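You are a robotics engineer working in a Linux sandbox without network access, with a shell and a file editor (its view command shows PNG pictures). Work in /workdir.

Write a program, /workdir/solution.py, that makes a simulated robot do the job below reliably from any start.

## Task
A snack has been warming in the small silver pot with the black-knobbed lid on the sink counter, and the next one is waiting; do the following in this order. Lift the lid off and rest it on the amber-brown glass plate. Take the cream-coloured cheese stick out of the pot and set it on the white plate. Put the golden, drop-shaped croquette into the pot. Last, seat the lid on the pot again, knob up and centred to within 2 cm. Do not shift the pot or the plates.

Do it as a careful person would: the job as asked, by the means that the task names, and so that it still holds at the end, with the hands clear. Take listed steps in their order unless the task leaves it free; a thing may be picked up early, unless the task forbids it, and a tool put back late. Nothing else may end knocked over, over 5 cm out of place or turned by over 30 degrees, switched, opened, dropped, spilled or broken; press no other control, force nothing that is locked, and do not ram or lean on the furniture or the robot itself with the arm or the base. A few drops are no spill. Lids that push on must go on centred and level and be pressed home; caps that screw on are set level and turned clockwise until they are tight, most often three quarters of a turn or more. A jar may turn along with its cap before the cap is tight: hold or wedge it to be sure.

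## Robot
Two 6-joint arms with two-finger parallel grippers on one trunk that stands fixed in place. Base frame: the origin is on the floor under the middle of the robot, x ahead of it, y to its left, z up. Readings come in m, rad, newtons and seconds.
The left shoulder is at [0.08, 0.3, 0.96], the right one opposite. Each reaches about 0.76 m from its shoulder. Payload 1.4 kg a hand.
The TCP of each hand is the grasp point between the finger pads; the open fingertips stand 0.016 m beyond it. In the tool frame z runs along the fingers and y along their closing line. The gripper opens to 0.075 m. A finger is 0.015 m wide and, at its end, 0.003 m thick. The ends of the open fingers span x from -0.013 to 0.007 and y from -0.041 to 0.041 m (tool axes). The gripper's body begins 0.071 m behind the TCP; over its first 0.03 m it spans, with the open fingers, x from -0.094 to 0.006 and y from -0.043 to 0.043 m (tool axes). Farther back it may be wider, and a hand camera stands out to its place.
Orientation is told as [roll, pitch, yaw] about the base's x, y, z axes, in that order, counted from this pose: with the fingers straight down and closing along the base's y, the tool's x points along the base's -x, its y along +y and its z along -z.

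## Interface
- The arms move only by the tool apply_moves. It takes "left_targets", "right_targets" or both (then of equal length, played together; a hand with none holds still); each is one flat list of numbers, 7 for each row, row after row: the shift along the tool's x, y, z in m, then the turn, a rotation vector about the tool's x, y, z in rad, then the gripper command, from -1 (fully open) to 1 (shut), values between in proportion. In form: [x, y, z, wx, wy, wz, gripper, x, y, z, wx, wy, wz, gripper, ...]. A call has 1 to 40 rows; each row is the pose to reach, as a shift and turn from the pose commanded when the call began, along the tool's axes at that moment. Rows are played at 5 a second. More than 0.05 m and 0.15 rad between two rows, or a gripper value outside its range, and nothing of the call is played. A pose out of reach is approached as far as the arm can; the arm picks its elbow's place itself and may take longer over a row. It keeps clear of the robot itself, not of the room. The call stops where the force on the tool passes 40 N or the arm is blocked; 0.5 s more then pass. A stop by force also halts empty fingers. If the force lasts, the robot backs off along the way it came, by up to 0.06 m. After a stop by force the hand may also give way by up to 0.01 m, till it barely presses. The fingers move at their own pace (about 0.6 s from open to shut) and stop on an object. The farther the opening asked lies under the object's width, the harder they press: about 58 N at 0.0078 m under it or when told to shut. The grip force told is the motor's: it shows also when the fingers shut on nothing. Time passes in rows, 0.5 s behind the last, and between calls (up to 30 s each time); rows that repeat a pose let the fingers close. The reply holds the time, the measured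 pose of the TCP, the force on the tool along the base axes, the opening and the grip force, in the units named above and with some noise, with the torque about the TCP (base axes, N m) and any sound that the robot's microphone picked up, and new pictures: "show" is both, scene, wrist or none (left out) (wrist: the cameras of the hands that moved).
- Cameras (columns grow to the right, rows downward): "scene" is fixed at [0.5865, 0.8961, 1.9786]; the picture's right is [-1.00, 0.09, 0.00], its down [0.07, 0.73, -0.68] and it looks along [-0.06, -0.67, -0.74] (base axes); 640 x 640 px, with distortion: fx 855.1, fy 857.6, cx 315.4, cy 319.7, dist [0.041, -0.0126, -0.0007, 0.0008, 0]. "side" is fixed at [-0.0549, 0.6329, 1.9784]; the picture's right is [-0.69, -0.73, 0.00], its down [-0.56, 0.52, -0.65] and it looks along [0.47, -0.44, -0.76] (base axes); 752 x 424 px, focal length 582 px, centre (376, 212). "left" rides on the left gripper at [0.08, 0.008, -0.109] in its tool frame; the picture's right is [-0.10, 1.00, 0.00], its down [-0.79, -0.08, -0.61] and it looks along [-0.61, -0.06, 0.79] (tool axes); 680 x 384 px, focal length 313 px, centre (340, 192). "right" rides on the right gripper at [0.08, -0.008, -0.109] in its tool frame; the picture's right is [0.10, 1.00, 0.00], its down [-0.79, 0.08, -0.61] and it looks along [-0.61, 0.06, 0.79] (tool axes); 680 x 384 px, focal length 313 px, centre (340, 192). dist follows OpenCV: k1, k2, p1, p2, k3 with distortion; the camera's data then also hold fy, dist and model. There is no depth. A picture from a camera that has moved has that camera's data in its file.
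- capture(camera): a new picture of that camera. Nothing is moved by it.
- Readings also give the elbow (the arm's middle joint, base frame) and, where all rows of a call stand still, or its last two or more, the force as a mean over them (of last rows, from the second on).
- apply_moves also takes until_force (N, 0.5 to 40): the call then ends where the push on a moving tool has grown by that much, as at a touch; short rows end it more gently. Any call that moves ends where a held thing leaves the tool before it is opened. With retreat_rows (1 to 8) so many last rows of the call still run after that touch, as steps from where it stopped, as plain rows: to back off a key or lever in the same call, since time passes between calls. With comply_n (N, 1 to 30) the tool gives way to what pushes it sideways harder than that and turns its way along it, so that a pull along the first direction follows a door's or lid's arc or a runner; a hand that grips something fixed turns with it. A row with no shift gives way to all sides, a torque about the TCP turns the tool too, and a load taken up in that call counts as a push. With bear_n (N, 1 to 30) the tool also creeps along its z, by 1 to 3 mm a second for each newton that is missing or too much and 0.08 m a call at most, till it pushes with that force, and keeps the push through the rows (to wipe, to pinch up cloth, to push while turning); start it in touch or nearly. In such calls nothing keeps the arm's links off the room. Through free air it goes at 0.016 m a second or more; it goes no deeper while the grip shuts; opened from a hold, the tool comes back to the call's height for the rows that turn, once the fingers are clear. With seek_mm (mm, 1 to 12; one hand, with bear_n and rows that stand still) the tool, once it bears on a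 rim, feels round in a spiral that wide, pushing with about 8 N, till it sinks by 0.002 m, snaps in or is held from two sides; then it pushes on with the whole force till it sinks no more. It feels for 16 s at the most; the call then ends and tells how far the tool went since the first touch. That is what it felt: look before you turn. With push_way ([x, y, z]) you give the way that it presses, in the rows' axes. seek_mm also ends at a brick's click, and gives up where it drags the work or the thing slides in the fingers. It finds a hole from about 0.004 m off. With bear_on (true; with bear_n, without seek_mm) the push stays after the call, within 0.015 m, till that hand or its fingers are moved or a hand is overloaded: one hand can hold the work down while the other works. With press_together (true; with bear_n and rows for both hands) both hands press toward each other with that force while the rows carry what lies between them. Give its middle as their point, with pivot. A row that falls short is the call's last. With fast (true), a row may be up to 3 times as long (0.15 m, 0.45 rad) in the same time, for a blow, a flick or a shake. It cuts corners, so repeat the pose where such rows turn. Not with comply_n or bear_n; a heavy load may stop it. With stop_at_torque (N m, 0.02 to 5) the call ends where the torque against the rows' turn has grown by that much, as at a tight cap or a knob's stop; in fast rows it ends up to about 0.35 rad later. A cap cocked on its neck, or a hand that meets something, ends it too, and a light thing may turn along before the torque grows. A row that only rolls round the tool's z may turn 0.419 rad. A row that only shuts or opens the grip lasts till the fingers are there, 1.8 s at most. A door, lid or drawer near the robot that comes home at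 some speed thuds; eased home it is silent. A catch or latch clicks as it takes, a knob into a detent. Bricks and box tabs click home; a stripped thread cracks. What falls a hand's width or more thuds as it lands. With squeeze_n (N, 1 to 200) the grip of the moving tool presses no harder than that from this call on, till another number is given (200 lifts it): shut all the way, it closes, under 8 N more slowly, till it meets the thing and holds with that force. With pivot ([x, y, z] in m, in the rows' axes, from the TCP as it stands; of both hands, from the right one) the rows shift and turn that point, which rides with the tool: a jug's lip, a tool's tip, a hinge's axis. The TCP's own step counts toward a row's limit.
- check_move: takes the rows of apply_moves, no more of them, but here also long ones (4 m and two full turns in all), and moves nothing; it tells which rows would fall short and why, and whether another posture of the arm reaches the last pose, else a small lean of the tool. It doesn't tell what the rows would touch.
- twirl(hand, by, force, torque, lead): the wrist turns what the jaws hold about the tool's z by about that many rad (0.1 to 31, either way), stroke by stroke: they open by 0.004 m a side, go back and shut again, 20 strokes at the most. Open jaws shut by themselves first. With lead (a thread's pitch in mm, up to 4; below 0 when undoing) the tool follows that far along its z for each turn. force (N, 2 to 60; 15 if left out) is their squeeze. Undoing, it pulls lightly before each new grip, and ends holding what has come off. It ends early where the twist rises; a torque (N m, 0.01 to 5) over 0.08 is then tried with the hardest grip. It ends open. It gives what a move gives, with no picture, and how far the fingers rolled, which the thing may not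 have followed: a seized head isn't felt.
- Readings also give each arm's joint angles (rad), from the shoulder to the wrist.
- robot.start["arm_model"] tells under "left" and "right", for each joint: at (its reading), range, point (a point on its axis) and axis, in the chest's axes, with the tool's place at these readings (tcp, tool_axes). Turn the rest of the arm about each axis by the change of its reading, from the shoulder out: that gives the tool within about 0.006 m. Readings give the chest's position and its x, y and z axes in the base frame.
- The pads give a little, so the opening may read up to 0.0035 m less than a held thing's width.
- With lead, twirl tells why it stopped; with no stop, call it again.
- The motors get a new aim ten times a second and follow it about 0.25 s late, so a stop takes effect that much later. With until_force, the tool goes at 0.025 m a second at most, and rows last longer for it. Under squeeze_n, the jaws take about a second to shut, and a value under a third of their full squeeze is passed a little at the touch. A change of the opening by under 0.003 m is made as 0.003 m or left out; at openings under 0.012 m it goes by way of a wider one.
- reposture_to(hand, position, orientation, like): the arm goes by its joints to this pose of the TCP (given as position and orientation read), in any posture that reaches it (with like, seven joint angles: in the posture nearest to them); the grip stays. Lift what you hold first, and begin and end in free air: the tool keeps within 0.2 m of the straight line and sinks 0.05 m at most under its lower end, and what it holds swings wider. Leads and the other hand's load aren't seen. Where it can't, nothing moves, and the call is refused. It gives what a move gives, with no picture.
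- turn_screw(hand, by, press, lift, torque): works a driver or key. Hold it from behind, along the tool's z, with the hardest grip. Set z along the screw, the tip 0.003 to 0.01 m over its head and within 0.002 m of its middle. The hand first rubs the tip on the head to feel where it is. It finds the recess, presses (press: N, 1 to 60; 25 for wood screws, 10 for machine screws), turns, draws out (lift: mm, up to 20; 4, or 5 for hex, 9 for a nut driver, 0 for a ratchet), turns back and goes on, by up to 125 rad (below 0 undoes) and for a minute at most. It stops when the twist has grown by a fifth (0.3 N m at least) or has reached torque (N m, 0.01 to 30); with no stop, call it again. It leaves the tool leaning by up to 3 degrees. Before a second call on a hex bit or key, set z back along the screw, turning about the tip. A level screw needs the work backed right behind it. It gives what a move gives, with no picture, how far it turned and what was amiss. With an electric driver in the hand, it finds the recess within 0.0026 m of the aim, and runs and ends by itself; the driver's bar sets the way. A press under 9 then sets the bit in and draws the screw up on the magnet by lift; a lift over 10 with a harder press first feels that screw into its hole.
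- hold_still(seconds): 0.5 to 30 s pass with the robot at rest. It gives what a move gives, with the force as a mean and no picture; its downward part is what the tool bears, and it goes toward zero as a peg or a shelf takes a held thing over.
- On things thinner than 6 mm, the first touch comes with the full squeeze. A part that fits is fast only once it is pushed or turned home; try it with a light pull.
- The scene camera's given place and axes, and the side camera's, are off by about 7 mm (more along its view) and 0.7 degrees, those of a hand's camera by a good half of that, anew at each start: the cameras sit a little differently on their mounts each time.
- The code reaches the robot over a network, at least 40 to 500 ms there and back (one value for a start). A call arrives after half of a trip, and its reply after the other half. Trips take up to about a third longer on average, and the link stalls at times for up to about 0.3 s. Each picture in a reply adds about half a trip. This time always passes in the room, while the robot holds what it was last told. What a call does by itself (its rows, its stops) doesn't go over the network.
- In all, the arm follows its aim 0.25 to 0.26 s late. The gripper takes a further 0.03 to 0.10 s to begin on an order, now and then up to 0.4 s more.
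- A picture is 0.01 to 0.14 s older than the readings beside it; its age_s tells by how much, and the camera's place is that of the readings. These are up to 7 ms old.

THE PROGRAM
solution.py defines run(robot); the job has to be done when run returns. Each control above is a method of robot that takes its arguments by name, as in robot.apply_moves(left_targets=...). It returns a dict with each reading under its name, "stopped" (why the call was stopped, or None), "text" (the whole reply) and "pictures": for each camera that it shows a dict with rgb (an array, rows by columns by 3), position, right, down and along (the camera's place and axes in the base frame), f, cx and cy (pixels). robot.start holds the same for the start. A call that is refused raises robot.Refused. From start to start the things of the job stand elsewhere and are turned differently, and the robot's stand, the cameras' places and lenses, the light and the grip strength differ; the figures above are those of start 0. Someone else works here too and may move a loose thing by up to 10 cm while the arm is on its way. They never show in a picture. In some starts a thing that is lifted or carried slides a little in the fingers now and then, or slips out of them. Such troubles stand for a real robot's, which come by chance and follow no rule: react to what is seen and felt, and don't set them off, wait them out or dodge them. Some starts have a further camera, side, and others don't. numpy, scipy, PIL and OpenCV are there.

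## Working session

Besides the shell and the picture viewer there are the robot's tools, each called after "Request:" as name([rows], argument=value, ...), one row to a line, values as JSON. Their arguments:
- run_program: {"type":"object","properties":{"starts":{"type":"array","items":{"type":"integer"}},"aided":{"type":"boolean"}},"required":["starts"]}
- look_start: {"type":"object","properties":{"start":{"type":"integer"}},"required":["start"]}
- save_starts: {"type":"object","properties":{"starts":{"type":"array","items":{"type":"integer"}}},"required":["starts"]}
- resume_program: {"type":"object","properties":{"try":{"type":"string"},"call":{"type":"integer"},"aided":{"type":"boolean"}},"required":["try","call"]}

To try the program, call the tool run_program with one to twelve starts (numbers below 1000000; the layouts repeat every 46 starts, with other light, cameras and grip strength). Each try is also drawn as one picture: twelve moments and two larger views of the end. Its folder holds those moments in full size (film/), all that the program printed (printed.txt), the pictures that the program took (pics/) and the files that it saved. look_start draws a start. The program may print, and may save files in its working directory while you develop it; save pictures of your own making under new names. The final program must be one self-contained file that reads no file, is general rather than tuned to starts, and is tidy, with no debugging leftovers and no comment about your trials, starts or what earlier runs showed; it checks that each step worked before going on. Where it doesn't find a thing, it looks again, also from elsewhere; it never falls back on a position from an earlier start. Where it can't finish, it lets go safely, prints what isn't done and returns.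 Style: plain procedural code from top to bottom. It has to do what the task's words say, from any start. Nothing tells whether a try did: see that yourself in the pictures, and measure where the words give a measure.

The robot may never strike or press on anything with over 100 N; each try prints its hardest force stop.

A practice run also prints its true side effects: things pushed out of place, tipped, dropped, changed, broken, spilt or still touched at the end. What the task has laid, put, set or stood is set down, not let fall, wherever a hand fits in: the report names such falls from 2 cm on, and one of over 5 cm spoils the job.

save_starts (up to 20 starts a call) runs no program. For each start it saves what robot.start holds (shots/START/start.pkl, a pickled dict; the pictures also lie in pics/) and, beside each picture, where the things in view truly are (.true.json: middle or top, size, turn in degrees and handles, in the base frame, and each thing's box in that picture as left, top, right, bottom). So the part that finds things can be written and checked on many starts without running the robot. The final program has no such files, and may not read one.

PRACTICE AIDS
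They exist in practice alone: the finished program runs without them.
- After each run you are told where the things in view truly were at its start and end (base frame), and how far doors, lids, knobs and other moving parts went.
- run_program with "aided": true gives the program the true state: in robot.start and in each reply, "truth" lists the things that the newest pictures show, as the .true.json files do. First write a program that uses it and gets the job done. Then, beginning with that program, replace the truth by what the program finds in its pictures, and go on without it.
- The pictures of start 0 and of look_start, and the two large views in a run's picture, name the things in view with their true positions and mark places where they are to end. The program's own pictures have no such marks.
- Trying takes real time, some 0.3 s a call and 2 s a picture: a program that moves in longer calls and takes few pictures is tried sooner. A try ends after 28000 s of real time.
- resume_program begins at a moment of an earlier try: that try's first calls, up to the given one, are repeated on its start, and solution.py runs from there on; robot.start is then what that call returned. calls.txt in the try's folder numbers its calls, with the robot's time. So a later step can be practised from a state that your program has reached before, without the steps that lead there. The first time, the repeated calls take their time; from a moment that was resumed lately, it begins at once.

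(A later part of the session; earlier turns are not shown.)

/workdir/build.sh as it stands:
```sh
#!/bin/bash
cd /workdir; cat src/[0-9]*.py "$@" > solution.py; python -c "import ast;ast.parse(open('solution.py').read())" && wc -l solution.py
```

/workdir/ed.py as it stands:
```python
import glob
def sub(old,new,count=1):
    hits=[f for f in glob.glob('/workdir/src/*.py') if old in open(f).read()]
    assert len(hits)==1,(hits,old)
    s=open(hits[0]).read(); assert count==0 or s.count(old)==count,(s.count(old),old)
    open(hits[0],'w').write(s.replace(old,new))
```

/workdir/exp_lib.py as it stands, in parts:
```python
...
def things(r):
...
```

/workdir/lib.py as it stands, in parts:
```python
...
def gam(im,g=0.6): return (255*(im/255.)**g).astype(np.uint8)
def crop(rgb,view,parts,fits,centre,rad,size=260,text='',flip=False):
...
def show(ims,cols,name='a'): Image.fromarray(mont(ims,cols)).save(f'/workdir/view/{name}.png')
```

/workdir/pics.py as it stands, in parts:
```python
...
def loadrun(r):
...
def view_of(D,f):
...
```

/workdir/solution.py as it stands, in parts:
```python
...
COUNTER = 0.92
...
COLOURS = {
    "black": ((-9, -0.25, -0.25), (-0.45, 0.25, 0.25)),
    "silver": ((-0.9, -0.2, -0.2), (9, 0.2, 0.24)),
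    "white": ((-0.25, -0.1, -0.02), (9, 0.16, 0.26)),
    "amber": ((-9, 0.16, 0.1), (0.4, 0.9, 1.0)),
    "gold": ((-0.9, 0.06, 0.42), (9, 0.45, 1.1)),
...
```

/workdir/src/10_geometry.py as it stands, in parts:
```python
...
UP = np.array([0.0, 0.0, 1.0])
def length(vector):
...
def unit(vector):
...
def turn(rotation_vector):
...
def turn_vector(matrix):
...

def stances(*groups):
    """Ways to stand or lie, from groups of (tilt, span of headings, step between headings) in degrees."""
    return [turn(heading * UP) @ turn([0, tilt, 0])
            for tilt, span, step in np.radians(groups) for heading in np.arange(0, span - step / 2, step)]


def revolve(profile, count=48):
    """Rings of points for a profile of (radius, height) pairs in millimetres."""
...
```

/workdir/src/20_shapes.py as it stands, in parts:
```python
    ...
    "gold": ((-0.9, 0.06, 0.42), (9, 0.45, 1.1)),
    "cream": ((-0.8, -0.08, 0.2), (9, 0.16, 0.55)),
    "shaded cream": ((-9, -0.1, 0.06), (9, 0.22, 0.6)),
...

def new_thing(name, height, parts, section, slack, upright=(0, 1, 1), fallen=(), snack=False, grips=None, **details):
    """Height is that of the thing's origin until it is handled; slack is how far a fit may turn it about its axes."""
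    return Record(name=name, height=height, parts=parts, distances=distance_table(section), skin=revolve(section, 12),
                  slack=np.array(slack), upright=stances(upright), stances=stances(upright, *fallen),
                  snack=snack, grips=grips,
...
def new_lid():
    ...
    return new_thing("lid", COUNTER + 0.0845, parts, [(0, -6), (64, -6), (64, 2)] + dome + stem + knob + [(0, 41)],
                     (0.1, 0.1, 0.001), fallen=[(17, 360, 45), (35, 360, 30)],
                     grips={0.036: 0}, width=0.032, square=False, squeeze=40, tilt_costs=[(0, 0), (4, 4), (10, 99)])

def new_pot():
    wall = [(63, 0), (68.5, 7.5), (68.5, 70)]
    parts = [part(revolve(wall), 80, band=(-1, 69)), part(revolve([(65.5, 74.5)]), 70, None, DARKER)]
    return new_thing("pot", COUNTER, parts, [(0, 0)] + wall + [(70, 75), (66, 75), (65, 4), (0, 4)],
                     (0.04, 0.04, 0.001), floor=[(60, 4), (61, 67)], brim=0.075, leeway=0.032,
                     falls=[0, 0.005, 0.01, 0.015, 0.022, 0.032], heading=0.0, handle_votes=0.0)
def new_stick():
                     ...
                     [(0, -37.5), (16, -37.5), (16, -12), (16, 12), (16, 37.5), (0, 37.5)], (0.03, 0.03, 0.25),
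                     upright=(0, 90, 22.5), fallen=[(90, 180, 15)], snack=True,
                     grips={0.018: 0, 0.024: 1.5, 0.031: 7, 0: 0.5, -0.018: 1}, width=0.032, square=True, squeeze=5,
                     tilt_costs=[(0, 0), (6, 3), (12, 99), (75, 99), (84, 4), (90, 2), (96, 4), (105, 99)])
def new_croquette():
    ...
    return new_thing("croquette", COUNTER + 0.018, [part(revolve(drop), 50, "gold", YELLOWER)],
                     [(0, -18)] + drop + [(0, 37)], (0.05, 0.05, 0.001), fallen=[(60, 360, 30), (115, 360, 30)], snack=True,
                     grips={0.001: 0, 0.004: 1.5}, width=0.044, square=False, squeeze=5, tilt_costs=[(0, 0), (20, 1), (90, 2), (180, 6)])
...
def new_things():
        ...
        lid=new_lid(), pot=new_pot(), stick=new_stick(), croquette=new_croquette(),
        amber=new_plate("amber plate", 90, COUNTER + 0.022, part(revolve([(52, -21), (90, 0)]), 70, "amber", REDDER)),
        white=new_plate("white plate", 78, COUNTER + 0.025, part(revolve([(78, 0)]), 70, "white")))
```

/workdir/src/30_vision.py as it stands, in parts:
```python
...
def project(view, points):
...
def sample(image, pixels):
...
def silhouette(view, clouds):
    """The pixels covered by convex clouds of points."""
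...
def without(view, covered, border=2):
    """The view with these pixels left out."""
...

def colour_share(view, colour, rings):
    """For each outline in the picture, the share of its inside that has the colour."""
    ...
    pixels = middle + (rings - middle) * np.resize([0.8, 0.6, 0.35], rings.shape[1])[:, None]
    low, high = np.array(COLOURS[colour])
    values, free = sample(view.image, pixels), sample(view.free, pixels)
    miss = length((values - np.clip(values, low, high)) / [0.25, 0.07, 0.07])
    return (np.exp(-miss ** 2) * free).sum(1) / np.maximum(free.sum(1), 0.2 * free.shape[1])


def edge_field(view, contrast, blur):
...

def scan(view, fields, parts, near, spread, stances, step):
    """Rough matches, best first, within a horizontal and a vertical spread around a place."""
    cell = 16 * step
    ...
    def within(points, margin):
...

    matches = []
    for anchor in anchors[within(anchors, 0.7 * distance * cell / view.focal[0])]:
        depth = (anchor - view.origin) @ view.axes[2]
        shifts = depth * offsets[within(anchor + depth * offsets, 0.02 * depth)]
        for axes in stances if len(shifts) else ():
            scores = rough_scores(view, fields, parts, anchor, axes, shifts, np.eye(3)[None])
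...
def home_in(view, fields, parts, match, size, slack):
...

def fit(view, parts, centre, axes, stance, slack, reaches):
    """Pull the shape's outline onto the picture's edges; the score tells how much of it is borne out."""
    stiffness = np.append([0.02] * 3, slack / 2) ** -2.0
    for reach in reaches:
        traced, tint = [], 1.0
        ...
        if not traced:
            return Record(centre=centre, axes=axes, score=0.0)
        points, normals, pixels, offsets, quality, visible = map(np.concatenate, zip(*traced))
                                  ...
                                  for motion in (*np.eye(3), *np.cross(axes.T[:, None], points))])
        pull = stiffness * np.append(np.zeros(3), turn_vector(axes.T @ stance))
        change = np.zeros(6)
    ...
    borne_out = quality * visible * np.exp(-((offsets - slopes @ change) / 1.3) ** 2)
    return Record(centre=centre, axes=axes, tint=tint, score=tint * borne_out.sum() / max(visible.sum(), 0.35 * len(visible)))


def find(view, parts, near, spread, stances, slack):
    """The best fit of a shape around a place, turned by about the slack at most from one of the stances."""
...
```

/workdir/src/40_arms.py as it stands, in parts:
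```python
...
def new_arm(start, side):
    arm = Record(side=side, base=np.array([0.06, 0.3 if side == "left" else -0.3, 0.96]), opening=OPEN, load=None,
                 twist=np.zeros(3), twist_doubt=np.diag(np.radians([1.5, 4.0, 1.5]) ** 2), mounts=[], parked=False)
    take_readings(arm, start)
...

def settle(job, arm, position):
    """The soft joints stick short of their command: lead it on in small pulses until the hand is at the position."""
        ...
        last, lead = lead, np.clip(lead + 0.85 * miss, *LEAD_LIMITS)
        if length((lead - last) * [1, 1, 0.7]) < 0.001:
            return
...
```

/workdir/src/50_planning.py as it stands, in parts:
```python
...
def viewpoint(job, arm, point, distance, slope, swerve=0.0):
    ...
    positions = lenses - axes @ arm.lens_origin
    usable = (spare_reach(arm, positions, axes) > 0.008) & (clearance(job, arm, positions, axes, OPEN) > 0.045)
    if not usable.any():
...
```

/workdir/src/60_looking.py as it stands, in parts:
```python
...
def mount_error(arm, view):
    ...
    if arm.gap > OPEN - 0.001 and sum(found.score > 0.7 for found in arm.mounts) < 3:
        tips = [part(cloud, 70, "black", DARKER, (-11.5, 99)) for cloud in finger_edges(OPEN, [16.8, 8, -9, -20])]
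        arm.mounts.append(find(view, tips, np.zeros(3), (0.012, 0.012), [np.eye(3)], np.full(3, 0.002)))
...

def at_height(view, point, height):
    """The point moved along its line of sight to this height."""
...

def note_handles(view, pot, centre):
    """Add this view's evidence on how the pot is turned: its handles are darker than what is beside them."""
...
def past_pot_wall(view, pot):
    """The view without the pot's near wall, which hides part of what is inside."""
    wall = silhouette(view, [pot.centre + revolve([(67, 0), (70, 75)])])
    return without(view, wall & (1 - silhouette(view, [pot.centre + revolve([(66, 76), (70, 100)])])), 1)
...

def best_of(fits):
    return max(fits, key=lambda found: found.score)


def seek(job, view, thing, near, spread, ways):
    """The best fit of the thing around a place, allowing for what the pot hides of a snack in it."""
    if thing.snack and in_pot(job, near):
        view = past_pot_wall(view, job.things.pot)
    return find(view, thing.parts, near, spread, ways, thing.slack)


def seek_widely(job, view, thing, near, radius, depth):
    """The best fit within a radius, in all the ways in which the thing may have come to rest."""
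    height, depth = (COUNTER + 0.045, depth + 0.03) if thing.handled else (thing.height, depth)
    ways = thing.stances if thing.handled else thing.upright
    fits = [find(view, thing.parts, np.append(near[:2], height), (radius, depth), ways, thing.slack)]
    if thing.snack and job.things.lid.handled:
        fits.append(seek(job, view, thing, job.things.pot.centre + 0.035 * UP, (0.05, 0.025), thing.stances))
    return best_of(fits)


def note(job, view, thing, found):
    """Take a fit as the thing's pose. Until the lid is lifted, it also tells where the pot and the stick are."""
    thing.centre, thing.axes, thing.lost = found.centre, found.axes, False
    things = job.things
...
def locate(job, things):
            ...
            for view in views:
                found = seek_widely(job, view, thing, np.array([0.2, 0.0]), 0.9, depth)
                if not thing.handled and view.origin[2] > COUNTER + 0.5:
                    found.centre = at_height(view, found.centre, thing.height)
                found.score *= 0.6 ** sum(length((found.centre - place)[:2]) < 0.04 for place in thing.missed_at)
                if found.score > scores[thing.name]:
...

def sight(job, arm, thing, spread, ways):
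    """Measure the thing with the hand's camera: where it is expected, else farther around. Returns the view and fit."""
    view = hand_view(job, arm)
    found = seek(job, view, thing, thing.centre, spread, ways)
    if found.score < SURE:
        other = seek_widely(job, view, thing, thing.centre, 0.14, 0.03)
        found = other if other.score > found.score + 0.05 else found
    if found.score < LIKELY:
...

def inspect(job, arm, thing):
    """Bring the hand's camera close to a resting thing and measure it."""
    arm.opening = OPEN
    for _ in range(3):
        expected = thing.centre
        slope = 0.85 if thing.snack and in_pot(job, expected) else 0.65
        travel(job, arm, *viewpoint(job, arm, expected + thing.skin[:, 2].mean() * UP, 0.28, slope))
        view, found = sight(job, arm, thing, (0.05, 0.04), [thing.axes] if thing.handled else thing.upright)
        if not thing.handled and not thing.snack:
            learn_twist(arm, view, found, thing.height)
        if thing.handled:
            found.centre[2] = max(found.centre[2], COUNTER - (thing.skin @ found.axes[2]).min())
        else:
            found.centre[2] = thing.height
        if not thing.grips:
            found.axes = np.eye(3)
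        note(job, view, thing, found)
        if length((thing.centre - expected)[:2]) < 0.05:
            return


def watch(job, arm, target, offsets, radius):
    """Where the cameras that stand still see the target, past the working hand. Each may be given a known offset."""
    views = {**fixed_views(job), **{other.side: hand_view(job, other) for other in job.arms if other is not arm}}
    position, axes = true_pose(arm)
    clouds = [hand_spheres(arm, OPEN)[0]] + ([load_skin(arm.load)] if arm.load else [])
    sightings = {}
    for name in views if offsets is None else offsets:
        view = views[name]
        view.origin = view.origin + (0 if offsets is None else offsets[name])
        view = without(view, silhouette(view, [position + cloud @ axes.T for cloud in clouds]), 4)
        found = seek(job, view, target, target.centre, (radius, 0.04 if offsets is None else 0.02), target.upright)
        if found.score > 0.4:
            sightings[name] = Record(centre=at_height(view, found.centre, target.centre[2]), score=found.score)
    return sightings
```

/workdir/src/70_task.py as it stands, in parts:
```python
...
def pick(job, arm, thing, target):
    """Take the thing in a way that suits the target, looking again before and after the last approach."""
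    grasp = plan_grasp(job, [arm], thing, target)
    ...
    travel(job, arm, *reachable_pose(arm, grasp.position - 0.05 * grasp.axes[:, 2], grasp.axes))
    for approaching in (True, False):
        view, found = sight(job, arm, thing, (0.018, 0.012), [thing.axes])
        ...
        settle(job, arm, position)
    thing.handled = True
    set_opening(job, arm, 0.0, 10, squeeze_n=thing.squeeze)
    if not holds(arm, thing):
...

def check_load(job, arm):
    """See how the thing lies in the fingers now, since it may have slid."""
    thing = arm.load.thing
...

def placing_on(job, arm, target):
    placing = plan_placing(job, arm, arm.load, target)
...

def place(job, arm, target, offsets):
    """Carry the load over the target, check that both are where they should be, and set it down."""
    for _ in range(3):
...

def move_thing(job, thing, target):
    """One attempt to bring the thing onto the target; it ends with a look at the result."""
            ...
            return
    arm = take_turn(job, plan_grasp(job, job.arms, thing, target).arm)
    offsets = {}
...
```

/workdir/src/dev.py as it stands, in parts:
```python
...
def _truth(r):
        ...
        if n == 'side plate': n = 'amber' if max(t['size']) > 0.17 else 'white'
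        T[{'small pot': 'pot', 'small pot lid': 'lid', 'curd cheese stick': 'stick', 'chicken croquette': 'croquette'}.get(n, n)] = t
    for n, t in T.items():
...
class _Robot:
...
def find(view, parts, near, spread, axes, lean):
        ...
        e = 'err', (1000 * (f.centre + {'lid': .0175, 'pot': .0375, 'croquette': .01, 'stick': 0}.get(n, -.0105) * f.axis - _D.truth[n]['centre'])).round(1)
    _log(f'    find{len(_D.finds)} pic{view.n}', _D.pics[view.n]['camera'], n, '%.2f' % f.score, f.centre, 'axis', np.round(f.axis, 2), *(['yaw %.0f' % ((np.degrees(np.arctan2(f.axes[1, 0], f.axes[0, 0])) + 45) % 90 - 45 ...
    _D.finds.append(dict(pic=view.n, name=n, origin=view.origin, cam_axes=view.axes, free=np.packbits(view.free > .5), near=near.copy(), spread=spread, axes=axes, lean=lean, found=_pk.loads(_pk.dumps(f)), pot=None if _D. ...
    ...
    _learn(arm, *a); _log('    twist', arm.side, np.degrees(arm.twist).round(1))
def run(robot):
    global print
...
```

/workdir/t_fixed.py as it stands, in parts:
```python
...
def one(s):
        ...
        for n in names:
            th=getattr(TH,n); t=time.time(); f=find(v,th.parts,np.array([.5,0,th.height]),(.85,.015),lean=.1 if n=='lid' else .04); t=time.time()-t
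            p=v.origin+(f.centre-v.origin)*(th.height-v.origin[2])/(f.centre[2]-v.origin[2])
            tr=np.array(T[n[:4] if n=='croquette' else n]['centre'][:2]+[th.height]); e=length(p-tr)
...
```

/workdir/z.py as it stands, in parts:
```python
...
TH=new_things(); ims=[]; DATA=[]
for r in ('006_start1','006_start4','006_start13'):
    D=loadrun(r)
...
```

```bash
cd /workdir && python - <<'E'
from ed import sub
sub("wall = [(63, 0), (68.5, 7.5), (68.5, 70)]","wall = [(64, 0), (69.5, 7.5), (69.5, 70)]")
sub("revolve([(65.5, 74.5)])","revolve([(66.5, 75)])")
sub("finger_edges(OPEN, [16.8, 8, -9, -20])","finger_edges(0.076, [16.8, 8, -9, -20])")
sub("squeeze=5","squeeze=4",0)
sub("revolve([(67, 0), (70, 75)])","revolve([(69, 0), (70, 75)])")
sub("revolve([(52, -21), (90, 0)])","revolve([(52, -21), (90.5, 0)])")
sub("revolve([(78, 0)])","revolve([(79, 0)])")
sub('''    "cream": (''','''    "shaded gold": ((-9, 0.03, 0.36), (9, 0.45, 1.1)),
    "cream": (''')
# vision
sub('''def colour_share(view''','''def colour_match(values, colour):
    low, high = np.float32(COLOURS[colour])
    return np.exp(-length((values - np.clip(values, low, high)) / np.float32([0.25, 0.07, 0.07])) ** 2)


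def colour_share(view''')
sub('''    low, high = np.array(COLOURS[colour])
    values, free = sample(view.image, pixels), sample(view.free, pixels)
    miss = length((values - np.clip(values, low, high)) / [0.25, 0.07, 0.07])
    return (np.exp(-miss ** 2) * free).sum(1) / np.maximum(free.sum(1), 0.2 * free.shape[1])
''','''    match, free = colour_match(sample(view.image, pixels), colour), sample(view.free, pixels)
    return (match * free).sum(1) / np.maximum(free.sum(1), 0.2 * free.shape[1])


def colour_patches(view, colour, radius, reach):
    """For each pixel, how clearly a patch of this colour and about this radius lies within reach of it."""
    if colour is None:
        return np.zeros_like(view.free)
    match = colour_match(view.image, colour) * view.free
    inner, outer = (cv2.blur(match, (int(span * radius) | 1,) * 2) for span in (1.4, 6))
    return cv2.dilate(inner - 0.7 * outer, np.ones((int(2 * reach) | 1,) * 2, np.uint8))
''')
sub('''def scan(view, fields, parts, near, spread, stances, step):
    """Rough matches, best first, within a horizontal and a vertical spread around a place."""''','''def scan(view, fields, parts, near, spread, ways, radius, step):
    """Rough matches, best first, at the likeliest spots within a horizontal and a vertical spread around a place."""''')
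sub('''    matches = []
    for anchor in anchors[within(anchors, 0.7 * distance * cell / view.focal[0])]:
''','''    anchors, most = anchors[within(anchors, 0.7 * distance * cell / view.focal[0])], 2400 // len(ways)
    if len(anchors) > most:
        u, v = np.int32(np.clip(project(view, anchors), 0, (columns - 1, rows - 1))).T
        promise = colour_patches(view, parts[-1].colour, radius, radius + cell / 2)[v, u]
        anchors = anchors[np.argsort(0.1 * length((anchors - near) / np.repeat(spread, (2, 1))) - promise)[:most]]
    matches = []
    for anchor in anchors:
''')
sub("for axes in stances if len(shifts) else ():","for axes in ways if len(shifts) else ():")
sub('''def fit(view, parts, centre, axes, stance, slack, reaches):
    """Pull the shape's outline onto the picture's edges; the score tells how much of it is borne out."""
    stiffness = np.append([0.02] * 3, slack / 2) ** -2.0
''','''def fit(view, parts, centre, axes, expected, reaches):
    """Pull the shape's outline onto the picture's edges; the score tells how much of it is borne out."""
    stiffness = expected.give ** -2.0
''')
sub("return Record(centre=centre, axes=axes, score=0.0)","return Record(centre=centre, axes=axes, shown=0.0, score=0.0)")
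sub("np.append(np.zeros(3), turn_vector(axes.T @ stance))","np.append(expected.centre - centre, turn_vector(axes.T @ expected.axes))")
sub("return Record(centre=centre, axes=axes, tint=tint, score=tint * borne_out.sum() / max(visible.sum(), 0.35 * len(visible)))",
"return Record(centre=centre, axes=axes, shown=visible.mean(), tint=tint,\n                  score=tint * borne_out.mean() / max(visible.mean(), 0.35))")
s=open('src/30_vision.py').read()
s=s[:s.index('def find(')]+'''def best_of(fits):
    return max(fits, key=lambda found: found.score)


def find(view, parts, near, spread, ways, slack):
    """The best fit of a shape around a place, turned by about the slack at most from one of the given ways."""
    size = max(abs(piece.cloud[:, :2]).max() for piece in parts)
    radius = size / length(near - view.origin) * view.focal[0]
    step = float(np.clip(radius / 20, 1.5 if len(ways) < 5 else max(1.5, radius / 8), 5))
    fields = {contrast: edge_field(view, contrast, step) for contrast in {piece.contrast for piece in parts}}
    give = np.append(np.repeat(spread, (2, 1)) / 6, slack / 2)
    fits, tried = [Record(centre=near, axes=ways[0], shown=0.0, score=0.0)], []
    for match in scan(view, fields, parts, near, spread, ways, radius, step):
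        pixel = project(view, match.centre)
        if sum(length(pixel - other) < 4 * step for other in tried) < 3:
            tried.append(pixel)
            fits.append(fit(view, parts, *home_in(view, fields, parts, match, size, slack),
                            Record(centre=near, axes=match.axes, give=give), (step + 1.5, 3, 2, 1.5)))
        if len(tried) == 6 + len(ways) // 2:
            break
    return best_of(fits)


'''
open('src/30_vision.py','w').write(s)
# arms
sub("def settle(job, arm, position):","def settle(job, arm, position, tolerance=0.002):")
sub("if length((lead - last) * [1, 1, 0.7]) < 0.001:","if length((lead - last) * [1, 1, 0.8]) < 0.85 * tolerance:")
sub("OPEN) > 0.045)","OPEN) > 0.035)")
# looking
s=open('src/60_looking.py').read()
s=s.replace('''def best_of(fits):
    return max(fits, key=lambda found: found.score)


''','')
a=s.index('def at_height'); b=s.index('def note_handles')
s=s[:a]+'''def learn_twist(arm, view, found, height, earlier):
    """Refine the hand's twist by a sighting of a level thing of known height, and correct that sighting.

    An earlier sighting of the same thing from another distance has to lie on the same line.
    """
    position, axes = true_pose(arm)
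    pivot = position + axes @ TWIST_PIVOT
    found.sway = np.cross(axes.T, found.centre - pivot).T
    aside = unit(np.cross(UP, found.centre - pivot))
    clues = [(found.sway[2], height - found.centre[2], 0.012 * length(found.centre - pivot)),
             (np.cross(axes.T, UP) @ aside, -found.axes[:, 2] @ aside, 0.015)]
    if earlier:
        clues.append((aside @ (found.sway - earlier.sway), aside @ (earlier.centre - found.centre), 0.002))
    change, doubt = np.zeros(3), arm.twist_doubt + np.radians(0.15) ** 2 * np.eye(3)
    for slope, miss, noise in clues:
        variance = slope @ doubt @ slope + noise ** 2
        if (miss - slope @ change) ** 2 < 9 * variance:
            gain = doubt @ slope / variance
            change, doubt = change + gain * (miss - slope @ change), doubt - np.outer(gain, gain) * variance
    arm.twist, arm.twist_doubt, correction = arm.twist + change, doubt, turn(axes @ change)
    found.centre, found.axes = pivot + correction @ (found.centre - pivot), np.eye(3)
    view.origin, view.axes = pivot + correction @ (view.origin - pivot), view.axes @ correction.T


'''+s[b:]
s=s.replace('''                if not thing.handled and view.origin[2] > COUNTER + 0.5:
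                    found.centre = at_height(view, found.centre, thing.height)
''','')
s=s.replace('''                found = seek_widely(job, view, thing, np.array([0.2, 0.0]), 0.9, depth)
''','''                near, radius = (thing.centre, 0.3) if thing.handled else ((0.45, 0.0), 0.8)
                found = seek_widely(job, view, thing, near, radius, depth)
''')
s=s.replace("    if thing.snack and job.things.lid.handled:\n","    if thing is job.things.stick and length((near - job.things.pot.centre)[:2]) < radius + 0.05:\n".replace("(near - job.things.pot.centre)[:2]","near[:2] - job.things.pot.centre[:2]"))
a=s.index('def inspect'); b=s.index('def watch')
s=s[:a]+'''def inspect(job, arm, thing):
    """Bring the hand's camera close to a resting thing and measure it; a plate or the pot from far and from near."""
    arm.opening, earlier = OPEN, None
    distances = [0.27] if thing.grips else [0.4, 0.22]
    for _ in range(4):
        expected = thing.centre
        slope = 0.85 if thing.snack and in_pot(job, expected) else 0.62
        travel(job, arm, *viewpoint(job, arm, expected + thing.skin[:, 2].mean() * UP, distances[0], slope))
        view, found = sight(job, arm, thing, [thing.axes] if thing.handled else thing.upright)
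        if not thing.grips:
            learn_twist(arm, view, found, thing.height, earlier)
        if thing.handled:
            found.centre[2] = max(found.centre[2], COUNTER - (thing.skin @ found.axes[2]).min())
        else:
            found.centre[2] = thing.height
        note(job, view, thing, found)
        earlier = found
        if length((thing.centre - expected)[:2]) < 0.05 or len(distances) > 1:
            distances.pop(0)
        if not distances:
            break
    return view


def shows_gold(view, pot):
    """The croquette is too dim inside the pot for its outline to be traced, but its colour shows."""
    opening = silhouette(view, [pot.centre + revolve([(60, 75)])]) * view.free > 0
    return opening.any() and colour_match(view.image[opening], "shaded gold").mean() > 0.04


'''+s[b:]
s=s.replace('''def sight(job, arm, thing, spread, ways):''','''def sight(job, arm, thing, ways):''')
s=s.replace('''    found = seek(job, view, thing, thing.centre, spread, ways)
    if found.score < SURE:
        other = seek_widely(job, view, thing, thing.centre, 0.14, 0.03)
''','''    depth = 0.02 if thing.grips else 0.05
    found = seek(job, view, thing, thing.centre, (0.05, depth), ways)
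    if found.score < SURE:
        other = seek_widely(job, view, thing, thing.centre, 0.14, depth)
''')
s=s.replace('''(radius, 0.04 if offsets is None else 0.02), target.upright)
        if found.score > 0.4:
            sightings[name] = Record(centre=at_height(view, found.centre, target.centre[2]), score=found.score)''','''(radius, 0.04 if offsets is None else 0.005), target.upright)
        if found.score > 0.45:
            sightings[name] = found''').replace("for cloud in clouds]), 4)","for cloud in clouds]))")
open('src/60_looking.py','w').write(s)
sub("(0.04, 0.04, 0.001)","(0.07, 0.07, 0.001)",0)
sub("np.radians([1.5, 4.0, 1.5])","np.radians([2.5, 3.5, 3.5])")
# task
s=open('src/70_task.py').read()
a=s.index("    for approaching in (True, False):"); b=s.index("    thing.handled = True\n")
s=s[:a]+'''    found = seek(job, hand_view(job, arm), thing, thing.centre, (0.025, 0.012), [thing.axes])
    if found.score > LIKELY and length(found.centre - thing.centre) < 0.015:
        thing.centre, thing.axes = found.centre, found.axes
    elif found.shown > 0.25:
        raise RuntimeError(f"the {thing.name} has moved")
    position = thing.centre + grasp.grip_at * thing.axes[:, 2] - grasp.axes @ PINCH
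    shift_straight(job, arm, position + 0.002 * UP, grasp.axes)
    settle(job, arm, position)
'''+s[b:]
s=s.replace("looking again before and after the last approach","looking again just before the last approach")
a=s.index("def check_load"); b=s.index("def placing_on")
s=s[:a]+'''def squeezed_parts(load):
    """The held thing's shape, flattened to the gap between the fingers if it is soft."""
    closing = load.axes[1]
    share = min(load.gap / np.ptp(load.thing.parts[0].cloud @ closing), 1) if load.thing.snack else 1
    flatten = np.eye(3) - (1 - share) * np.outer(closing, closing)
    return [Record(**{**vars(piece), "cloud": piece.cloud @ flatten}) for piece in load.thing.parts]


def check_load(job, arm, target):
    """See how the thing lies in the fingers now, since it may have slid, and what shows of the target beneath it."""
    thing = arm.load.thing
    if not holds(arm, thing):
        raise RuntimeError(f"the {thing.name} is no longer held properly")
    view = hand_view(job, arm)
    follow_load(arm)
    found = find(view, squeezed_parts(arm.load), thing.centre, (0.008, 0.02), [thing.axes],
                 np.maximum(thing.slack, [0.12, 0.12, 0]))
    if found.score > LIKELY:
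        thing.centre, thing.axes = found.centre, found.axes
        arm.load = load_of(thing, *true_pose(arm), arm.gap)
    view = without(view, silhouette(view, [thing.centre + thing.parts[0].cloud @ thing.axes.T]))
    found = seek(job, view, target, target.centre, (0.008, 0.006), target.upright)
    if found.score > SURE and length(found.centre - target.centre) < 0.012:
        target.centre = found.centre


'''+s[b:]
s=s.replace("    check_load(job, arm)\n","    check_load(job, arm, target)\n")
a=s.index("def move_thing"); b=s.index("    arm = take_turn(job, plan_grasp")
s=s[:a]+'''def check_outcome(job, arm, thing):
    """Look where the thing has come to rest after it left the hand."""
    pot = job.things.pot
    near_pot = length((thing.centre - pot.centre)[:2]) < 0.12
    if thing is job.things.croquette and near_pot and shows_gold(inspect(job, arm, pot), pot):
        thing.centre, thing.lost = pot.centre + 0.022 * UP, False
    else:
        inspect(job, arm, thing)
    thing.unchecked = False


def move_thing(job, thing, target):
    """One attempt to bring the thing onto the target; it ends with a look at the result."""
    pot = job.things.pot
    locate(job, [target, thing])
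    if thing.unchecked:
        check_outcome(job, take_turn(job, min(job.arms, key=lambda arm: length(thing.centre - arm.base))), thing)
        if rests_on(job, thing, target):
            return
'''+s[b:]
s=s.replace("    place(job, arm, target, offsets)\n    inspect(job, arm, thing)","    place(job, arm, target, offsets)\n    check_outcome(job, arm, thing)")
open('src/70_task.py','w').write(s)
s=open('src/dev.py').read()
s=s.replace("def run(robot):","""_gold = shows_gold
def shows_gold(view, pot):
    o = silhouette(view, [pot.centre + revolve([(60, 75)])]) * view.free > 0; _log('    gold share %.3f' % colour_match(view.image[o], 'shaded gold').mean()); return _gold(view, pot)
def run(robot):""").replace("'%.2f' % f.score, f.centre,","'%.2f/%.2f' % (f.score, f.shown), f.centre,")
open('src/dev.py','w').write(s)
s=open('t_fixed.py').read()
s=s.replace("np.array([.5,0,th.height]),(.85,.015),lean=.1 if n=='lid' else .04)","np.array([.45,0,th.height]),(.8,.015),th.upright,th.slack)").replace("p=v.origin+(f.centre-v.origin)*(th.height-v.origin[2])/(f.centre[2]-v.origin[2])","p=f.centre")
open('t_fixed.py','w').write(s)
E
cat > refind.py <<'E'
# refind.py RUN idx[w] ... : repeat logged finds with the present code (w = wide search as handled)
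from pics import *
ims=[]
OFF={'lid':.0175,'pot':.038,'croquette':.01,'stick':-.0005,'amber':-.010,'white':-.011}
for a in sys.argv[1:]:
    if '_' in a: D=loadrun(a); continue
    f=D['finds'][int(a.rstrip('w'))]; job=Record(things=new_things()); th=getattr(job.things,f['name']); p=D['pics'][f['pic']]; v=view_of(D,f); t=time.time(); job.things.pot.centre=f.get('pot')
    if a[-1]=='w': th.handled=True; g=seek_widely(job,v,th,f['near'],.14 if p['arm'] else .3,.02)
    else: g=find(v,th.parts,f['near'],f['spread'],f['axes'],np.maximum(th.slack,f['lean']))
    T=p['truth'].get(f['name']); e=T and (1000*(g.centre+OFF[f['name']]*g.axes[:,2]-T['centre'])).round(1)
    print(a,f['name'],'%.2f -> %.2f/%.2f tint %.2f'%(f['found'].score,g.score,g.shown,getattr(g,'tint',0)),g.axes[:,2].round(2),'err',e,'%.1fs'%(time.time()-t))
    ims.append(crop(p['pic']['rgb'],v,th.parts,[g],g.centre+th.skin[:,2].mean()*UP,.07 if th.snack else .12,380,f"{a} {f['name']} {g.score:.2f}",p['camera'] in('left','right')))
show(ims,min(5,len(ims)))
E
export OMP_NUM_THREADS=1; python refind.py 009_start4 88w 13 110 97w 35 25w 121w 009_start18 54 54w;  python t_fixed.py lid,amber,white,croquette; python - <<'E'
from pics import *
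for r in ('009_start4','009_start18','006_start1','006_start13'):
    D=loadrun(r); o=[]
    for f in D['finds']:
        p=D['pics'][f['pic']]
        if f['name']=='pot' and p['arm'] and 'watch' not in f['who']:
            v=view_of(D,f); m=silhouette(v,[f['found'].centre+revolve([(60,75)])])*v.free>0; T=p['truth']
            o.append(''.join(n[0] for n in('stick','croquette') if length(np.subtract(T[n]['centre'],T['pot']['centre']))<.06)+' %.3f'%colour_match(v.image[m],'shaded gold').mean())
    print(r,o)
E
```

```text
88w stick 0.38 -> 0.55/1.00 tint 1.00 [ 1. -0. -0.] err [77.3 43.  89.9] 4.1s
13 amber 0.61 -> 0.24/0.26 tint 0.57 [ 0.05 -0.01  1.  ] err [-21.1 -13.  -13.5] 0.1s
110 pot 0.52 -> 0.67/0.38 tint 1.00 [-0.   -0.01  1.  ] err [-21.2  17.2   1.3] 0.1s
97w croquette 0.82 -> 0.83/1.00 tint 1.00 [0.   0.01 1.  ] err [-0.8 -1.7 -1.8] 2.2s
35 stick 0.84 -> 0.83/0.65 tint 1.00 [0.   0.01 1.  ] err [ 1.2 -2.6 -3.2] 1.3s
25w lid 0.66 -> 0.71/1.00 tint 0.87 [0.02 0.06 1.  ] err [ 2.3 -3.9 -0.6] 5.5s
121w lid 0.58 -> 0.64/1.00 tint 0.95 [0.   0.09 1.  ] err [ 5.7 -1.2 -0.8] 4.5s
54 croquette 0.45 -> 0.52/0.86 tint 0.93 [ 0.01 -0.01  1.  ] err [-4.3  8.2 -2.3] 2.1s
54w croquette 0.45 -> 0.49/0.86 tint 0.92 [ 0.01 -0.02  1.  ] err [-5.6  6.6 -0.5] 2.6s
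lid good 72 [0.402 0.664 0.737 0.809] err [0.009 0.029] time 1.54 bad []
amber good 72 [0.387 0.489 0.692 0.774] err [0.009 0.029] time 0.65 bad []
white good 72 [0.665 0.8   0.888 0.936] err [0.009 0.031] time 0.8 bad []
croquette good 66 [0.441 0.687 0.798 0.869] err [0.009 0.031] time 1.06 bad [(2, 'side', 0.49), (6, 'side', 0.17), (20, 'side', 0.39), (29, 'scene', 0.34), (30, 'side', 0.31), (32, 'scene', 0.13)]
009_start4 ['s 0.099', 's 0.088', 's 0.089', 's 0.093', ' 0.000', 'c 0.072']
009_start18 ['s 0.095', ' 0.000', ' 0.000', 'c 0.048']
006_start1 ['s 0.064', 's 0.104', 's 0.057']
006_start13 ['s 0.066', 's 0.095', 's 0.073']
```

```bash
cd /workdir && export OMP_NUM_THREADS=1; python - <<'E'
from pics import *
D=loadrun('009_start4'); f=D['finds'][88]; v=view_of(D,f); th=new_things().stick
c=np.array([.647,.25,.944]); u=project(v,c+[0,0,.016]).astype(int); print(v.image[u[1],u[0]], v.image[u[1],u[0]+50])
m=colour_match(v.image,'cream'); P=colour_patches(v,'cream',18,30)
g=find(v,th.parts,c,(.02,.02),th.stances,th.slack); print(g.score,g.tint,g.centre)
im=lambda x:np.uint8(np.clip(np.dstack([x]*3),0,1)*255)[::-1,::-1]
show([gam(D['pics'][f['pic']]['pic']['rgb'])[::-1,::-1],im(m),im(P)],3)
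E
```

```text
[0.245 0.013 0.261] [ 0.229 -0.028  0.027]
0.537855122930295 1.0 [0.646 0.25  0.944]
```

View /workdir/view/a.png

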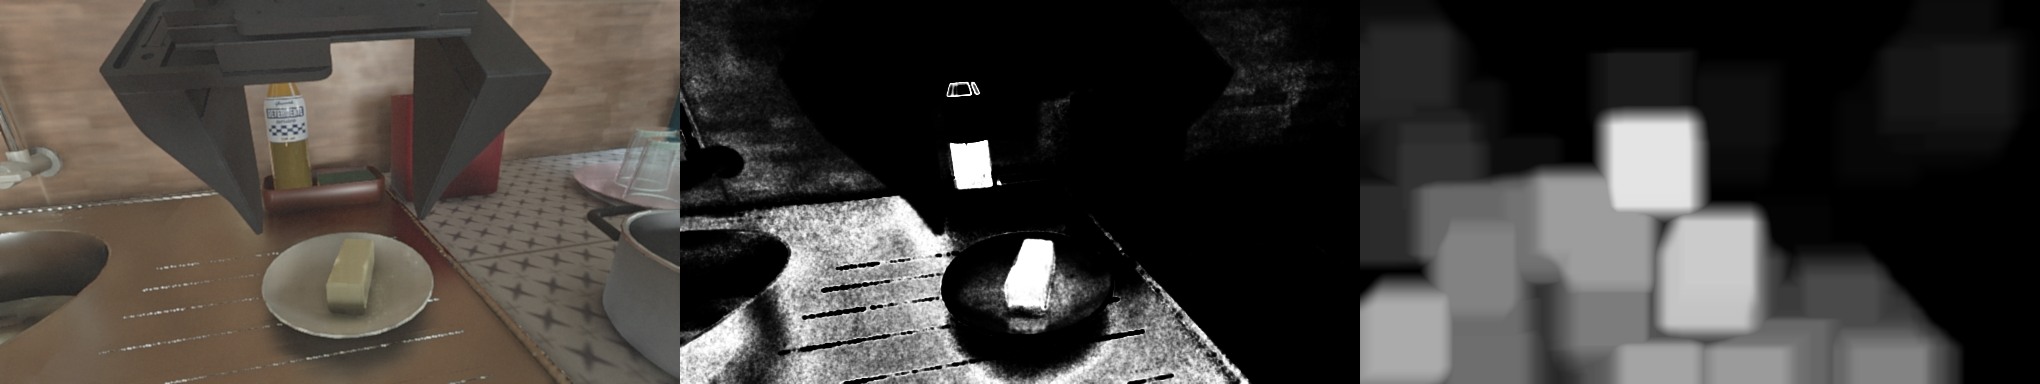

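```bash
cd /workdir && python - <<'E'
from ed import sub
sub('''def stances(*groups):
    """Ways to stand or lie, from groups of (tilt, span of headings, step between headings) in degrees."""
    return [turn(heading * UP) @ turn([0, tilt, 0])
            for tilt, span, step in np.radians(groups) for heading in np.arange(0, span - step / 2, step)]
''','''def stances(tilt, step=360, span=360):
    """Ways to rest with this tilt, a step of heading apart over a span, all in degrees."""
    return [turn(heading * UP) @ turn([0, np.radians(tilt), 0]) for heading in np.radians(np.arange(0, span, step))]
''')
sub("upright=(0, 1, 1), fallen=()","upright=(0,), fallen=()")
sub("upright=stances(upright), stances=stances(upright, *fallen),","upright=stances(*upright), fallen=[stances(*way) for way in fallen],")
sub("fallen=[(17, 360, 45), (35, 360, 30)]","fallen=[(17, 45), (35, 30)]")
sub("upright=(0, 90, 22.5), fallen=[(90, 180, 15)]","upright=(0, 22.5, 90), fallen=[(90, 15, 180)]")
sub("fallen=[(60, 360, 30), (115, 360, 30)]","fallen=[(110, 30)]")
s=open('src/60_looking.py').read()
a=s.index("    height, depth = (COUNTER + 0.045"); b=s.index("def note(")
s=s[:a]+'''    things, fits = job.things, []
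    for ways in [thing.upright] + thing.fallen * thing.handled:
        height = COUNTER + 0.005 - (thing.skin @ ways[0][2]).min() if thing.handled else thing.height
        fits.append(find(view, thing.parts, np.append(near[:2], height), (radius, depth), ways, thing.slack))
    if things.lid.handled and length(near[:2] - things.pot.centre[:2]) < radius + 0.05:
        if thing is things.lid:
            fits.append(seek(job, view, thing, things.pot.centre + 0.075 * UP, (0.07, depth), thing.upright + thing.fallen[0]))
        if thing is things.stick:
            for ways, height in ((thing.upright, 0.0415), (thing.fallen[0], 0.02), (stances(45, 30), 0.04)):
                fits.append(seek(job, view, thing, things.pot.centre + height * UP, (0.04, 0.01), ways, ))
    return best_of(fits)


'''.replace("ways, )","ways)")+s[b:]
s=s.replace(".mean() > 0.04",".mean() > 0.01")
open('src/60_looking.py','w').write(s)
sub("2400 // len(ways)","2400 // int(len(ways) ** 1.25)")
E
export OMP_NUM_THREADS=1; python refind.py 009_start4 88w 97w 25w 121w 48w; ./build.sh src/dev.py
```

```text
88w stick 0.38 -> 0.54/1.00 tint 1.00 [-0.96  0.3   0.01] err [-3.3 -4.7  0.5] 5.6s
97w croquette 0.82 -> 0.82/1.00 tint 1.00 [0.   0.01 1.  ] err [-1.2 -1.6 -1.5] 1.7s
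25w lid 0.66 -> 0.71/1.00 tint 0.87 [0.01 0.06 1.  ] err [ 2.7 -3.9 -1. ] 4.0s
121w lid 0.58 -> 0.64/1.00 tint 0.95 [0.   0.09 1.  ] err [ 5.7 -1.2 -0.7] 3.7s
48w stick 0.45 -> 0.47/0.94 tint 0.76 [0.   0.01 1.  ] err [ 1.8  2.1 -2. ] 5.2s
1251 solution.py
```

Request:
run_program(starts=[0,1,2,3,4,5,6,7,13,18], aided=true)

```text
start 0: the program ran to its end; ended at 254 s after 173 calls; force stops 0; side effects: none; picture: runs/010_start0/film.png
truly, at the start (base frame, m): small pot lid middle [0.616, 0.016, 1.022], turned -86.0 degrees; side plate middle [0.622, -0.31, 0.932], turned 95.0 degrees; curd cheese stick middle [0.615, 0.04, 0.961], turned -86.0 degrees; side plate middle [0.76, 0.251, 0.934], turned 116.0 degrees; chicken croquette middle [0.515, 0.351, 0.948], turned 154.0 degrees; small pot middle [0.616, 0.019, 0.958], turned 4.0 degrees; steel beaker middle [0.668, -0.153, 0.604], turned -86.0 degrees
truly, at the end (base frame, m): small pot lid middle [0.626, -0.312, 0.955], turned -105.0 degrees; side plate middle [0.622, -0.31, 0.932], turned 95.0 degrees; curd cheese stick middle [0.615, 0.04, 0.961], turned -86.0 degrees; side plate middle [0.76, 0.251, 0.934], turned 116.0 degrees; chicken croquette middle [0.515, 0.351, 0.948], turned 154.0 degrees; small pot middle [0.616, 0.019, 0.958], turned 4.0 degrees
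Setback: the cheese stick has moved.
Setback: the cheese stick has moved.
Setback: the cheese stick has moved.
Setback: the cheese stick has moved.
Setback: the cheese stick has moved.
Setback: the cheese stick has moved.
Setback: the cheese stick has moved.
Setback: the cheese stick has moved.
Not done: the cheese stick to the white plate.
Not done: the croquette to the pot.
Not done: the lid to the pot.

start 1: the program ran to its end; ended at 217 s after 132 calls; force stops 0; side effects: none; picture: runs/010_start1/film.png
truly, at the start (base frame, m): small pot lid middle [0.582, -0.037, 1.022], turned -89.0 degrees; side plate middle [0.542, -0.275, 0.932], turned 177.0 degrees; curd cheese stick middle [0.581, -0.013, 0.961], turned -89.0 degrees; side plate middle [0.695, 0.309, 0.934], turned -57.0 degrees; chicken croquette middle [0.489, 0.148, 0.948], turned 137.0 degrees; small pot middle [0.581, -0.033, 0.958], turned 1.0 degrees; steel beaker middle [0.624, -0.208, 0.604], turned -89.0 degrees
truly, at the end (base frame, m): small pot lid middle [0.582, -0.038, 1.017], turned -77.0 degrees; side plate middle [0.542, -0.275, 0.932], turned 177.0 degrees; curd cheese stick middle [0.674, 0.309, 0.964], turned -89.0 degrees; side plate middle [0.695, 0.309, 0.934], turned -57.0 degrees; chicken croquette middle [0.607, -0.019, 0.952], turned 118.0 degrees; small pot middle [0.582, -0.033, 0.958], turned 1.0 degrees
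Done.

start 2: the program ran to its end; ended at 200 s after 123 calls; force stops 0; side effects: none; picture: runs/010_start2/film.png
truly, at the start (base frame, m): small pot lid middle [0.57, -0.045, 1.022], turned -92.0 degrees; side plate middle [0.532, -0.326, 0.932], turned -111.0 degrees; curd cheese stick middle [0.571, -0.022, 0.961], turned -92.0 degrees; side plate middle [0.677, 0.221, 0.934], turned -32.0 degrees; chicken croquette middle [0.481, 0.116, 0.948], turned 43.0 degrees; small pot middle [0.57, -0.042, 0.958], turned -2.0 degrees; steel beaker middle [0.604, -0.218, 0.604], turned -92.0 degrees
truly, at the end (base frame, m): small pot lid middle [0.568, -0.043, 1.013], turned -85.0 degrees; side plate middle [0.532, -0.326, 0.932], turned -111.0 degrees; curd cheese stick middle [0.675, 0.224, 0.964], turned -98.0 degrees; side plate middle [0.677, 0.221, 0.934], turned -32.0 degrees; chicken croquette middle [0.584, -0.033, 0.952], turned 25.0 degrees; small pot middle [0.57, -0.042, 0.958], turned -2.0 degrees
Done.

start 3: the program ran to its end; ended at 227 s after 147 calls; force stops 0; side effects: none; picture: runs/010_start3/film.png
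truly, at the start (base frame, m): small pot lid middle [0.439, -0.47, 1.022], turned -133.0 degrees; side plate middle [0.185, -0.693, 0.932], turned -133.0 degrees; curd cheese stick middle [0.455, -0.453, 0.961], turned -133.0 degrees; side plate middle [0.686, -0.343, 0.934], turned 113.0 degrees; chicken croquette middle [0.461, -0.307, 0.948], turned 122.0 degrees; small pot middle [0.441, -0.468, 0.958], turned -43.0 degrees; drinking glass middle [0.452, -0.762, 0.97], turned -133.0 degrees; drinking glass middle [0.372, -0.847, 0.97], turned -133.0 degrees; glass tray middle [0.426, -0.818, 0.93], turned -133.0 degrees; drinking glass middle [0.459, -0.849, 0.97], turned -133.0 degrees; steel beaker middle [0.35, -0.622, 0.604], turned -133.0 degrees
truly, at the end (base frame, m): small pot lid middle [0.44, -0.469, 1.016], turned -122.0 degrees; side plate middle [0.185, -0.693, 0.932], turned -133.0 degrees; curd cheese stick middle [0.664, -0.343, 0.964], turned 177.0 degrees; side plate middle [0.686, -0.343, 0.934], turned 113.0 degrees; chicken croquette middle [0.44, -0.467, 0.952], turned 99.0 degrees; small pot middle [0.441, -0.468, 0.958], turned -43.0 degrees
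Setback: the right hand stopped short: stopped in row 9 (right hand): the held thing left the tool; the commanded pose is now the measured one.
Done.

start 4: the program ran to its end; ended at 242 s after 132 calls; force stops 0; side effects: none; picture: runs/010_start4/film.png
truly, at the start (base frame, m): small pot lid middle [0.554, -0.012, 1.022], turned -86.0 degrees; side plate middle [0.542, -0.273, 0.932], turned 122.0 degrees; curd cheese stick middle [0.552, 0.011, 0.961], turned -86.0 degrees; side plate middle [0.653, 0.26, 0.934], turned 100.0 degrees; chicken croquette middle [0.443, 0.172, 0.948], turned 117.0 degrees; small pot middle [0.553, -0.009, 0.958], turned 4.0 degrees; steel beaker middle [0.606, -0.181, 0.604], turned -86.0 degrees
truly, at the end (base frame, m): small pot lid middle [0.552, -0.01, 1.013], turned -73.0 degrees; side plate middle [0.542, -0.273, 0.932], turned 122.0 degrees; curd cheese stick middle [0.65, 0.258, 0.964], turned -93.0 degrees; side plate middle [0.653, 0.26, 0.934], turned 100.0 degrees; chicken croquette middle [0.579, -0.021, 0.952], turned 103.0 degrees; small pot middle [0.553, -0.009, 0.958], turned 4.0 degrees
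Done.

start 5: the program ran to its end; ended at 322 s after 179 calls; force stops 0; side effects: none; picture: runs/010_start5/film.png
truly, at the start (base frame, m): small pot lid middle [0.634, -0.004, 1.022], turned -94.0 degrees; side plate middle [0.604, -0.198, 0.932], turned -107.0 degrees; curd cheese stick middle [0.636, 0.02, 0.961], turned -94.0 degrees; side plate middle [0.755, 0.264, 0.934], turned -54.0 degrees; chicken croquette middle [0.569, 0.176, 0.948], turned -35.0 degrees; small pot middle [0.634, 0.0, 0.958], turned -4.0 degrees; steel beaker middle [0.662, -0.178, 0.604], turned -94.0 degrees; drinking glass middle [0.821, -0.337, 0.97], turned -94.0 degrees; enamel pot middle [0.662, -0.183, 0.56], turned -89.0 degrees; drinking glass middle [0.829, -0.222, 0.97], turned -94.0 degrees; glass tray middle [0.845, -0.281, 0.93], turned -94.0 degrees
truly, at the end (base frame, m): small pot lid middle [0.63, 0.014, 1.019], turned -90.0 degrees; side plate middle [0.604, -0.198, 0.932], turned -107.0 degrees; curd cheese stick middle [0.728, 0.272, 0.964], turned -87.0 degrees; side plate middle [0.755, 0.264, 0.934], turned -54.0 degrees; chicken croquette middle [0.659, -0.015, 0.952], turned -42.0 degrees; small pot middle [0.639, -0.008, 0.958], turned 3.0 degrees
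Setback: the cheese stick has moved.
Setback: the right hand stopped short: out of reach.
Done.

start 6: the program ran to its end; ended at 201 s after 129 calls; force stops 0; side effects: none; picture: runs/010_start6/film.png
truly, at the start (base frame, m): small pot lid middle [0.604, -0.005, 1.022], turned -89.0 degrees; side plate middle [0.584, -0.238, 0.932], turned 88.0 degrees; curd cheese stick middle [0.604, 0.018, 0.961], turned -89.0 degrees; side plate middle [0.637, 0.357, 0.934], turned -154.0 degrees; chicken croquette middle [0.524, 0.138, 0.948], turned -59.0 degrees; small pot middle [0.604, -0.002, 0.958], turned 1.0 degrees; steel beaker middle [0.645, -0.177, 0.604], turned -89.0 degrees; drinking glass middle [0.817, -0.323, 0.97], turned -89.0 degrees; enamel pot middle [0.646, -0.182, 0.56], turned -84.0 degrees; drinking glass middle [0.816, -0.207, 0.97], turned -89.0 degrees; glass tray middle [0.836, -0.265, 0.93], turned -89.0 degrees
truly, at the end (base frame, m): small pot lid middle [0.595, 0.005, 1.013], turned -83.0 degrees; side plate middle [0.584, -0.238, 0.932], turned 88.0 degrees; curd cheese stick middle [0.634, 0.358, 0.964], turned -84.0 degrees; side plate middle [0.637, 0.357, 0.934], turned -154.0 degrees; chicken croquette middle [0.622, -0.009, 0.952], turned -68.0 degrees; small pot middle [0.596, 0.004, 0.958], turned 1.0 degrees
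Done.

start 7: the program ran to its end; ended at 257 s after 148 calls; force stops 0; side effects: none; picture: runs/010_start7/film.png
truly, at the start (base frame, m): small pot lid middle [0.586, -0.082, 1.022], turned -93.0 degrees; side plate middle [0.531, -0.271, 0.932], turned -9.0 degrees; curd cheese stick middle [0.587, -0.058, 0.961], turned -93.0 degrees; side plate middle [0.679, 0.132, 0.934], turned 133.0 degrees; chicken croquette middle [0.505, 0.153, 0.948], turned -176.0 degrees; small pot middle [0.586, -0.078, 0.958], turned -3.0 degrees; steel beaker middle [0.616, -0.255, 0.604], turned -93.0 degrees
truly, at the end (base frame, m): small pot lid middle [0.586, -0.077, 1.013], turned -79.0 degrees; side plate middle [0.531, -0.271, 0.932], turned -9.0 degrees; curd cheese stick middle [0.674, 0.134, 0.964], turned -106.0 degrees; side plate middle [0.679, 0.132, 0.934], turned 133.0 degrees; chicken croquette middle [0.611, -0.063, 0.952], turned 162.0 degrees; small pot middle [0.587, -0.078, 0.958], turned -4.0 degrees
Setback: the right hand stopped short: stopped in row 7 (right hand): the held thing left the tool; the commanded pose is now the measured one.
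Done.

start 13: the program ran to its end; ended at 184 s after 124 calls; force stops 0; side effects: none; picture: runs/010_start13/film.png
truly, at the start (base frame, m): small pot lid middle [0.573, 0.041, 1.022], turned -89.0 degrees; side plate middle [0.561, -0.244, 0.932], turned 108.0 degrees; curd cheese stick middle [0.573, 0.064, 0.961], turned -89.0 degrees; side plate middle [0.673, 0.248, 0.934], turned -175.0 degrees; chicken croquette middle [0.483, 0.28, 0.948], turned -149.0 degrees; small pot middle [0.573, 0.044, 0.958], turned 1.0 degrees
truly, at the end (base frame, m): small pot lid middle [0.573, 0.043, 1.013], turned -86.0 degrees; side plate middle [0.561, -0.244, 0.932], turned 108.0 degrees; curd cheese stick middle [0.669, 0.249, 0.964], turned -95.0 degrees; side plate middle [0.673, 0.248, 0.934], turned -175.0 degrees; chicken croquette middle [0.602, 0.028, 0.952], turned -174.0 degrees; small pot middle [0.573, 0.044, 0.958], turned 1.0 degrees
Done.

start 18: the program ran to its end; ended at 306 s after 201 calls; force stops 0; side effects: none; picture: runs/010_start18/film.png
truly, at the start (base frame, m): small pot lid middle [0.49, -0.042, 1.022], turned -94.0 degrees; side plate middle [0.447, -0.298, 0.932], turned 86.0 degrees; curd cheese stick middle [0.491, -0.018, 0.961], turned -94.0 degrees; side plate middle [0.636, 0.255, 0.934], turned 150.0 degrees; chicken croquette middle [0.41, 0.077, 0.948], turned -20.0 degrees; small pot middle [0.49, -0.039, 0.958], turned -4.0 degrees; drinking glass middle [0.677, -0.376, 0.97], turned -94.0 degrees
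truly, at the end (base frame, m): small pot lid middle [0.487, -0.042, 1.017], turned -61.0 degrees; side plate middle [0.445, -0.301, 0.932], turned 87.0 degrees; curd cheese stick middle [0.614, 0.256, 0.964], turned -94.0 degrees; side plate middle [0.636, 0.255, 0.934], turned 150.0 degrees; chicken croquette middle [0.505, -0.028, 0.952], turned -37.0 degrees; small pot middle [0.49, -0.038, 0.958], turned -4.0 degrees; drinking glass middle [0.677, -0.376, 0.97], turned -94.0 degrees; drinking glass middle [0.685, -0.26, 0.97], turned -94.0 degrees
Setback: the right hand stopped short: stopped in row 16 (right hand): the held thing left the tool; the commanded pose is now the measured one.
Setback: the lid has moved.
Setback: the lid has moved.
Setback: the lid has moved.
Done.
```

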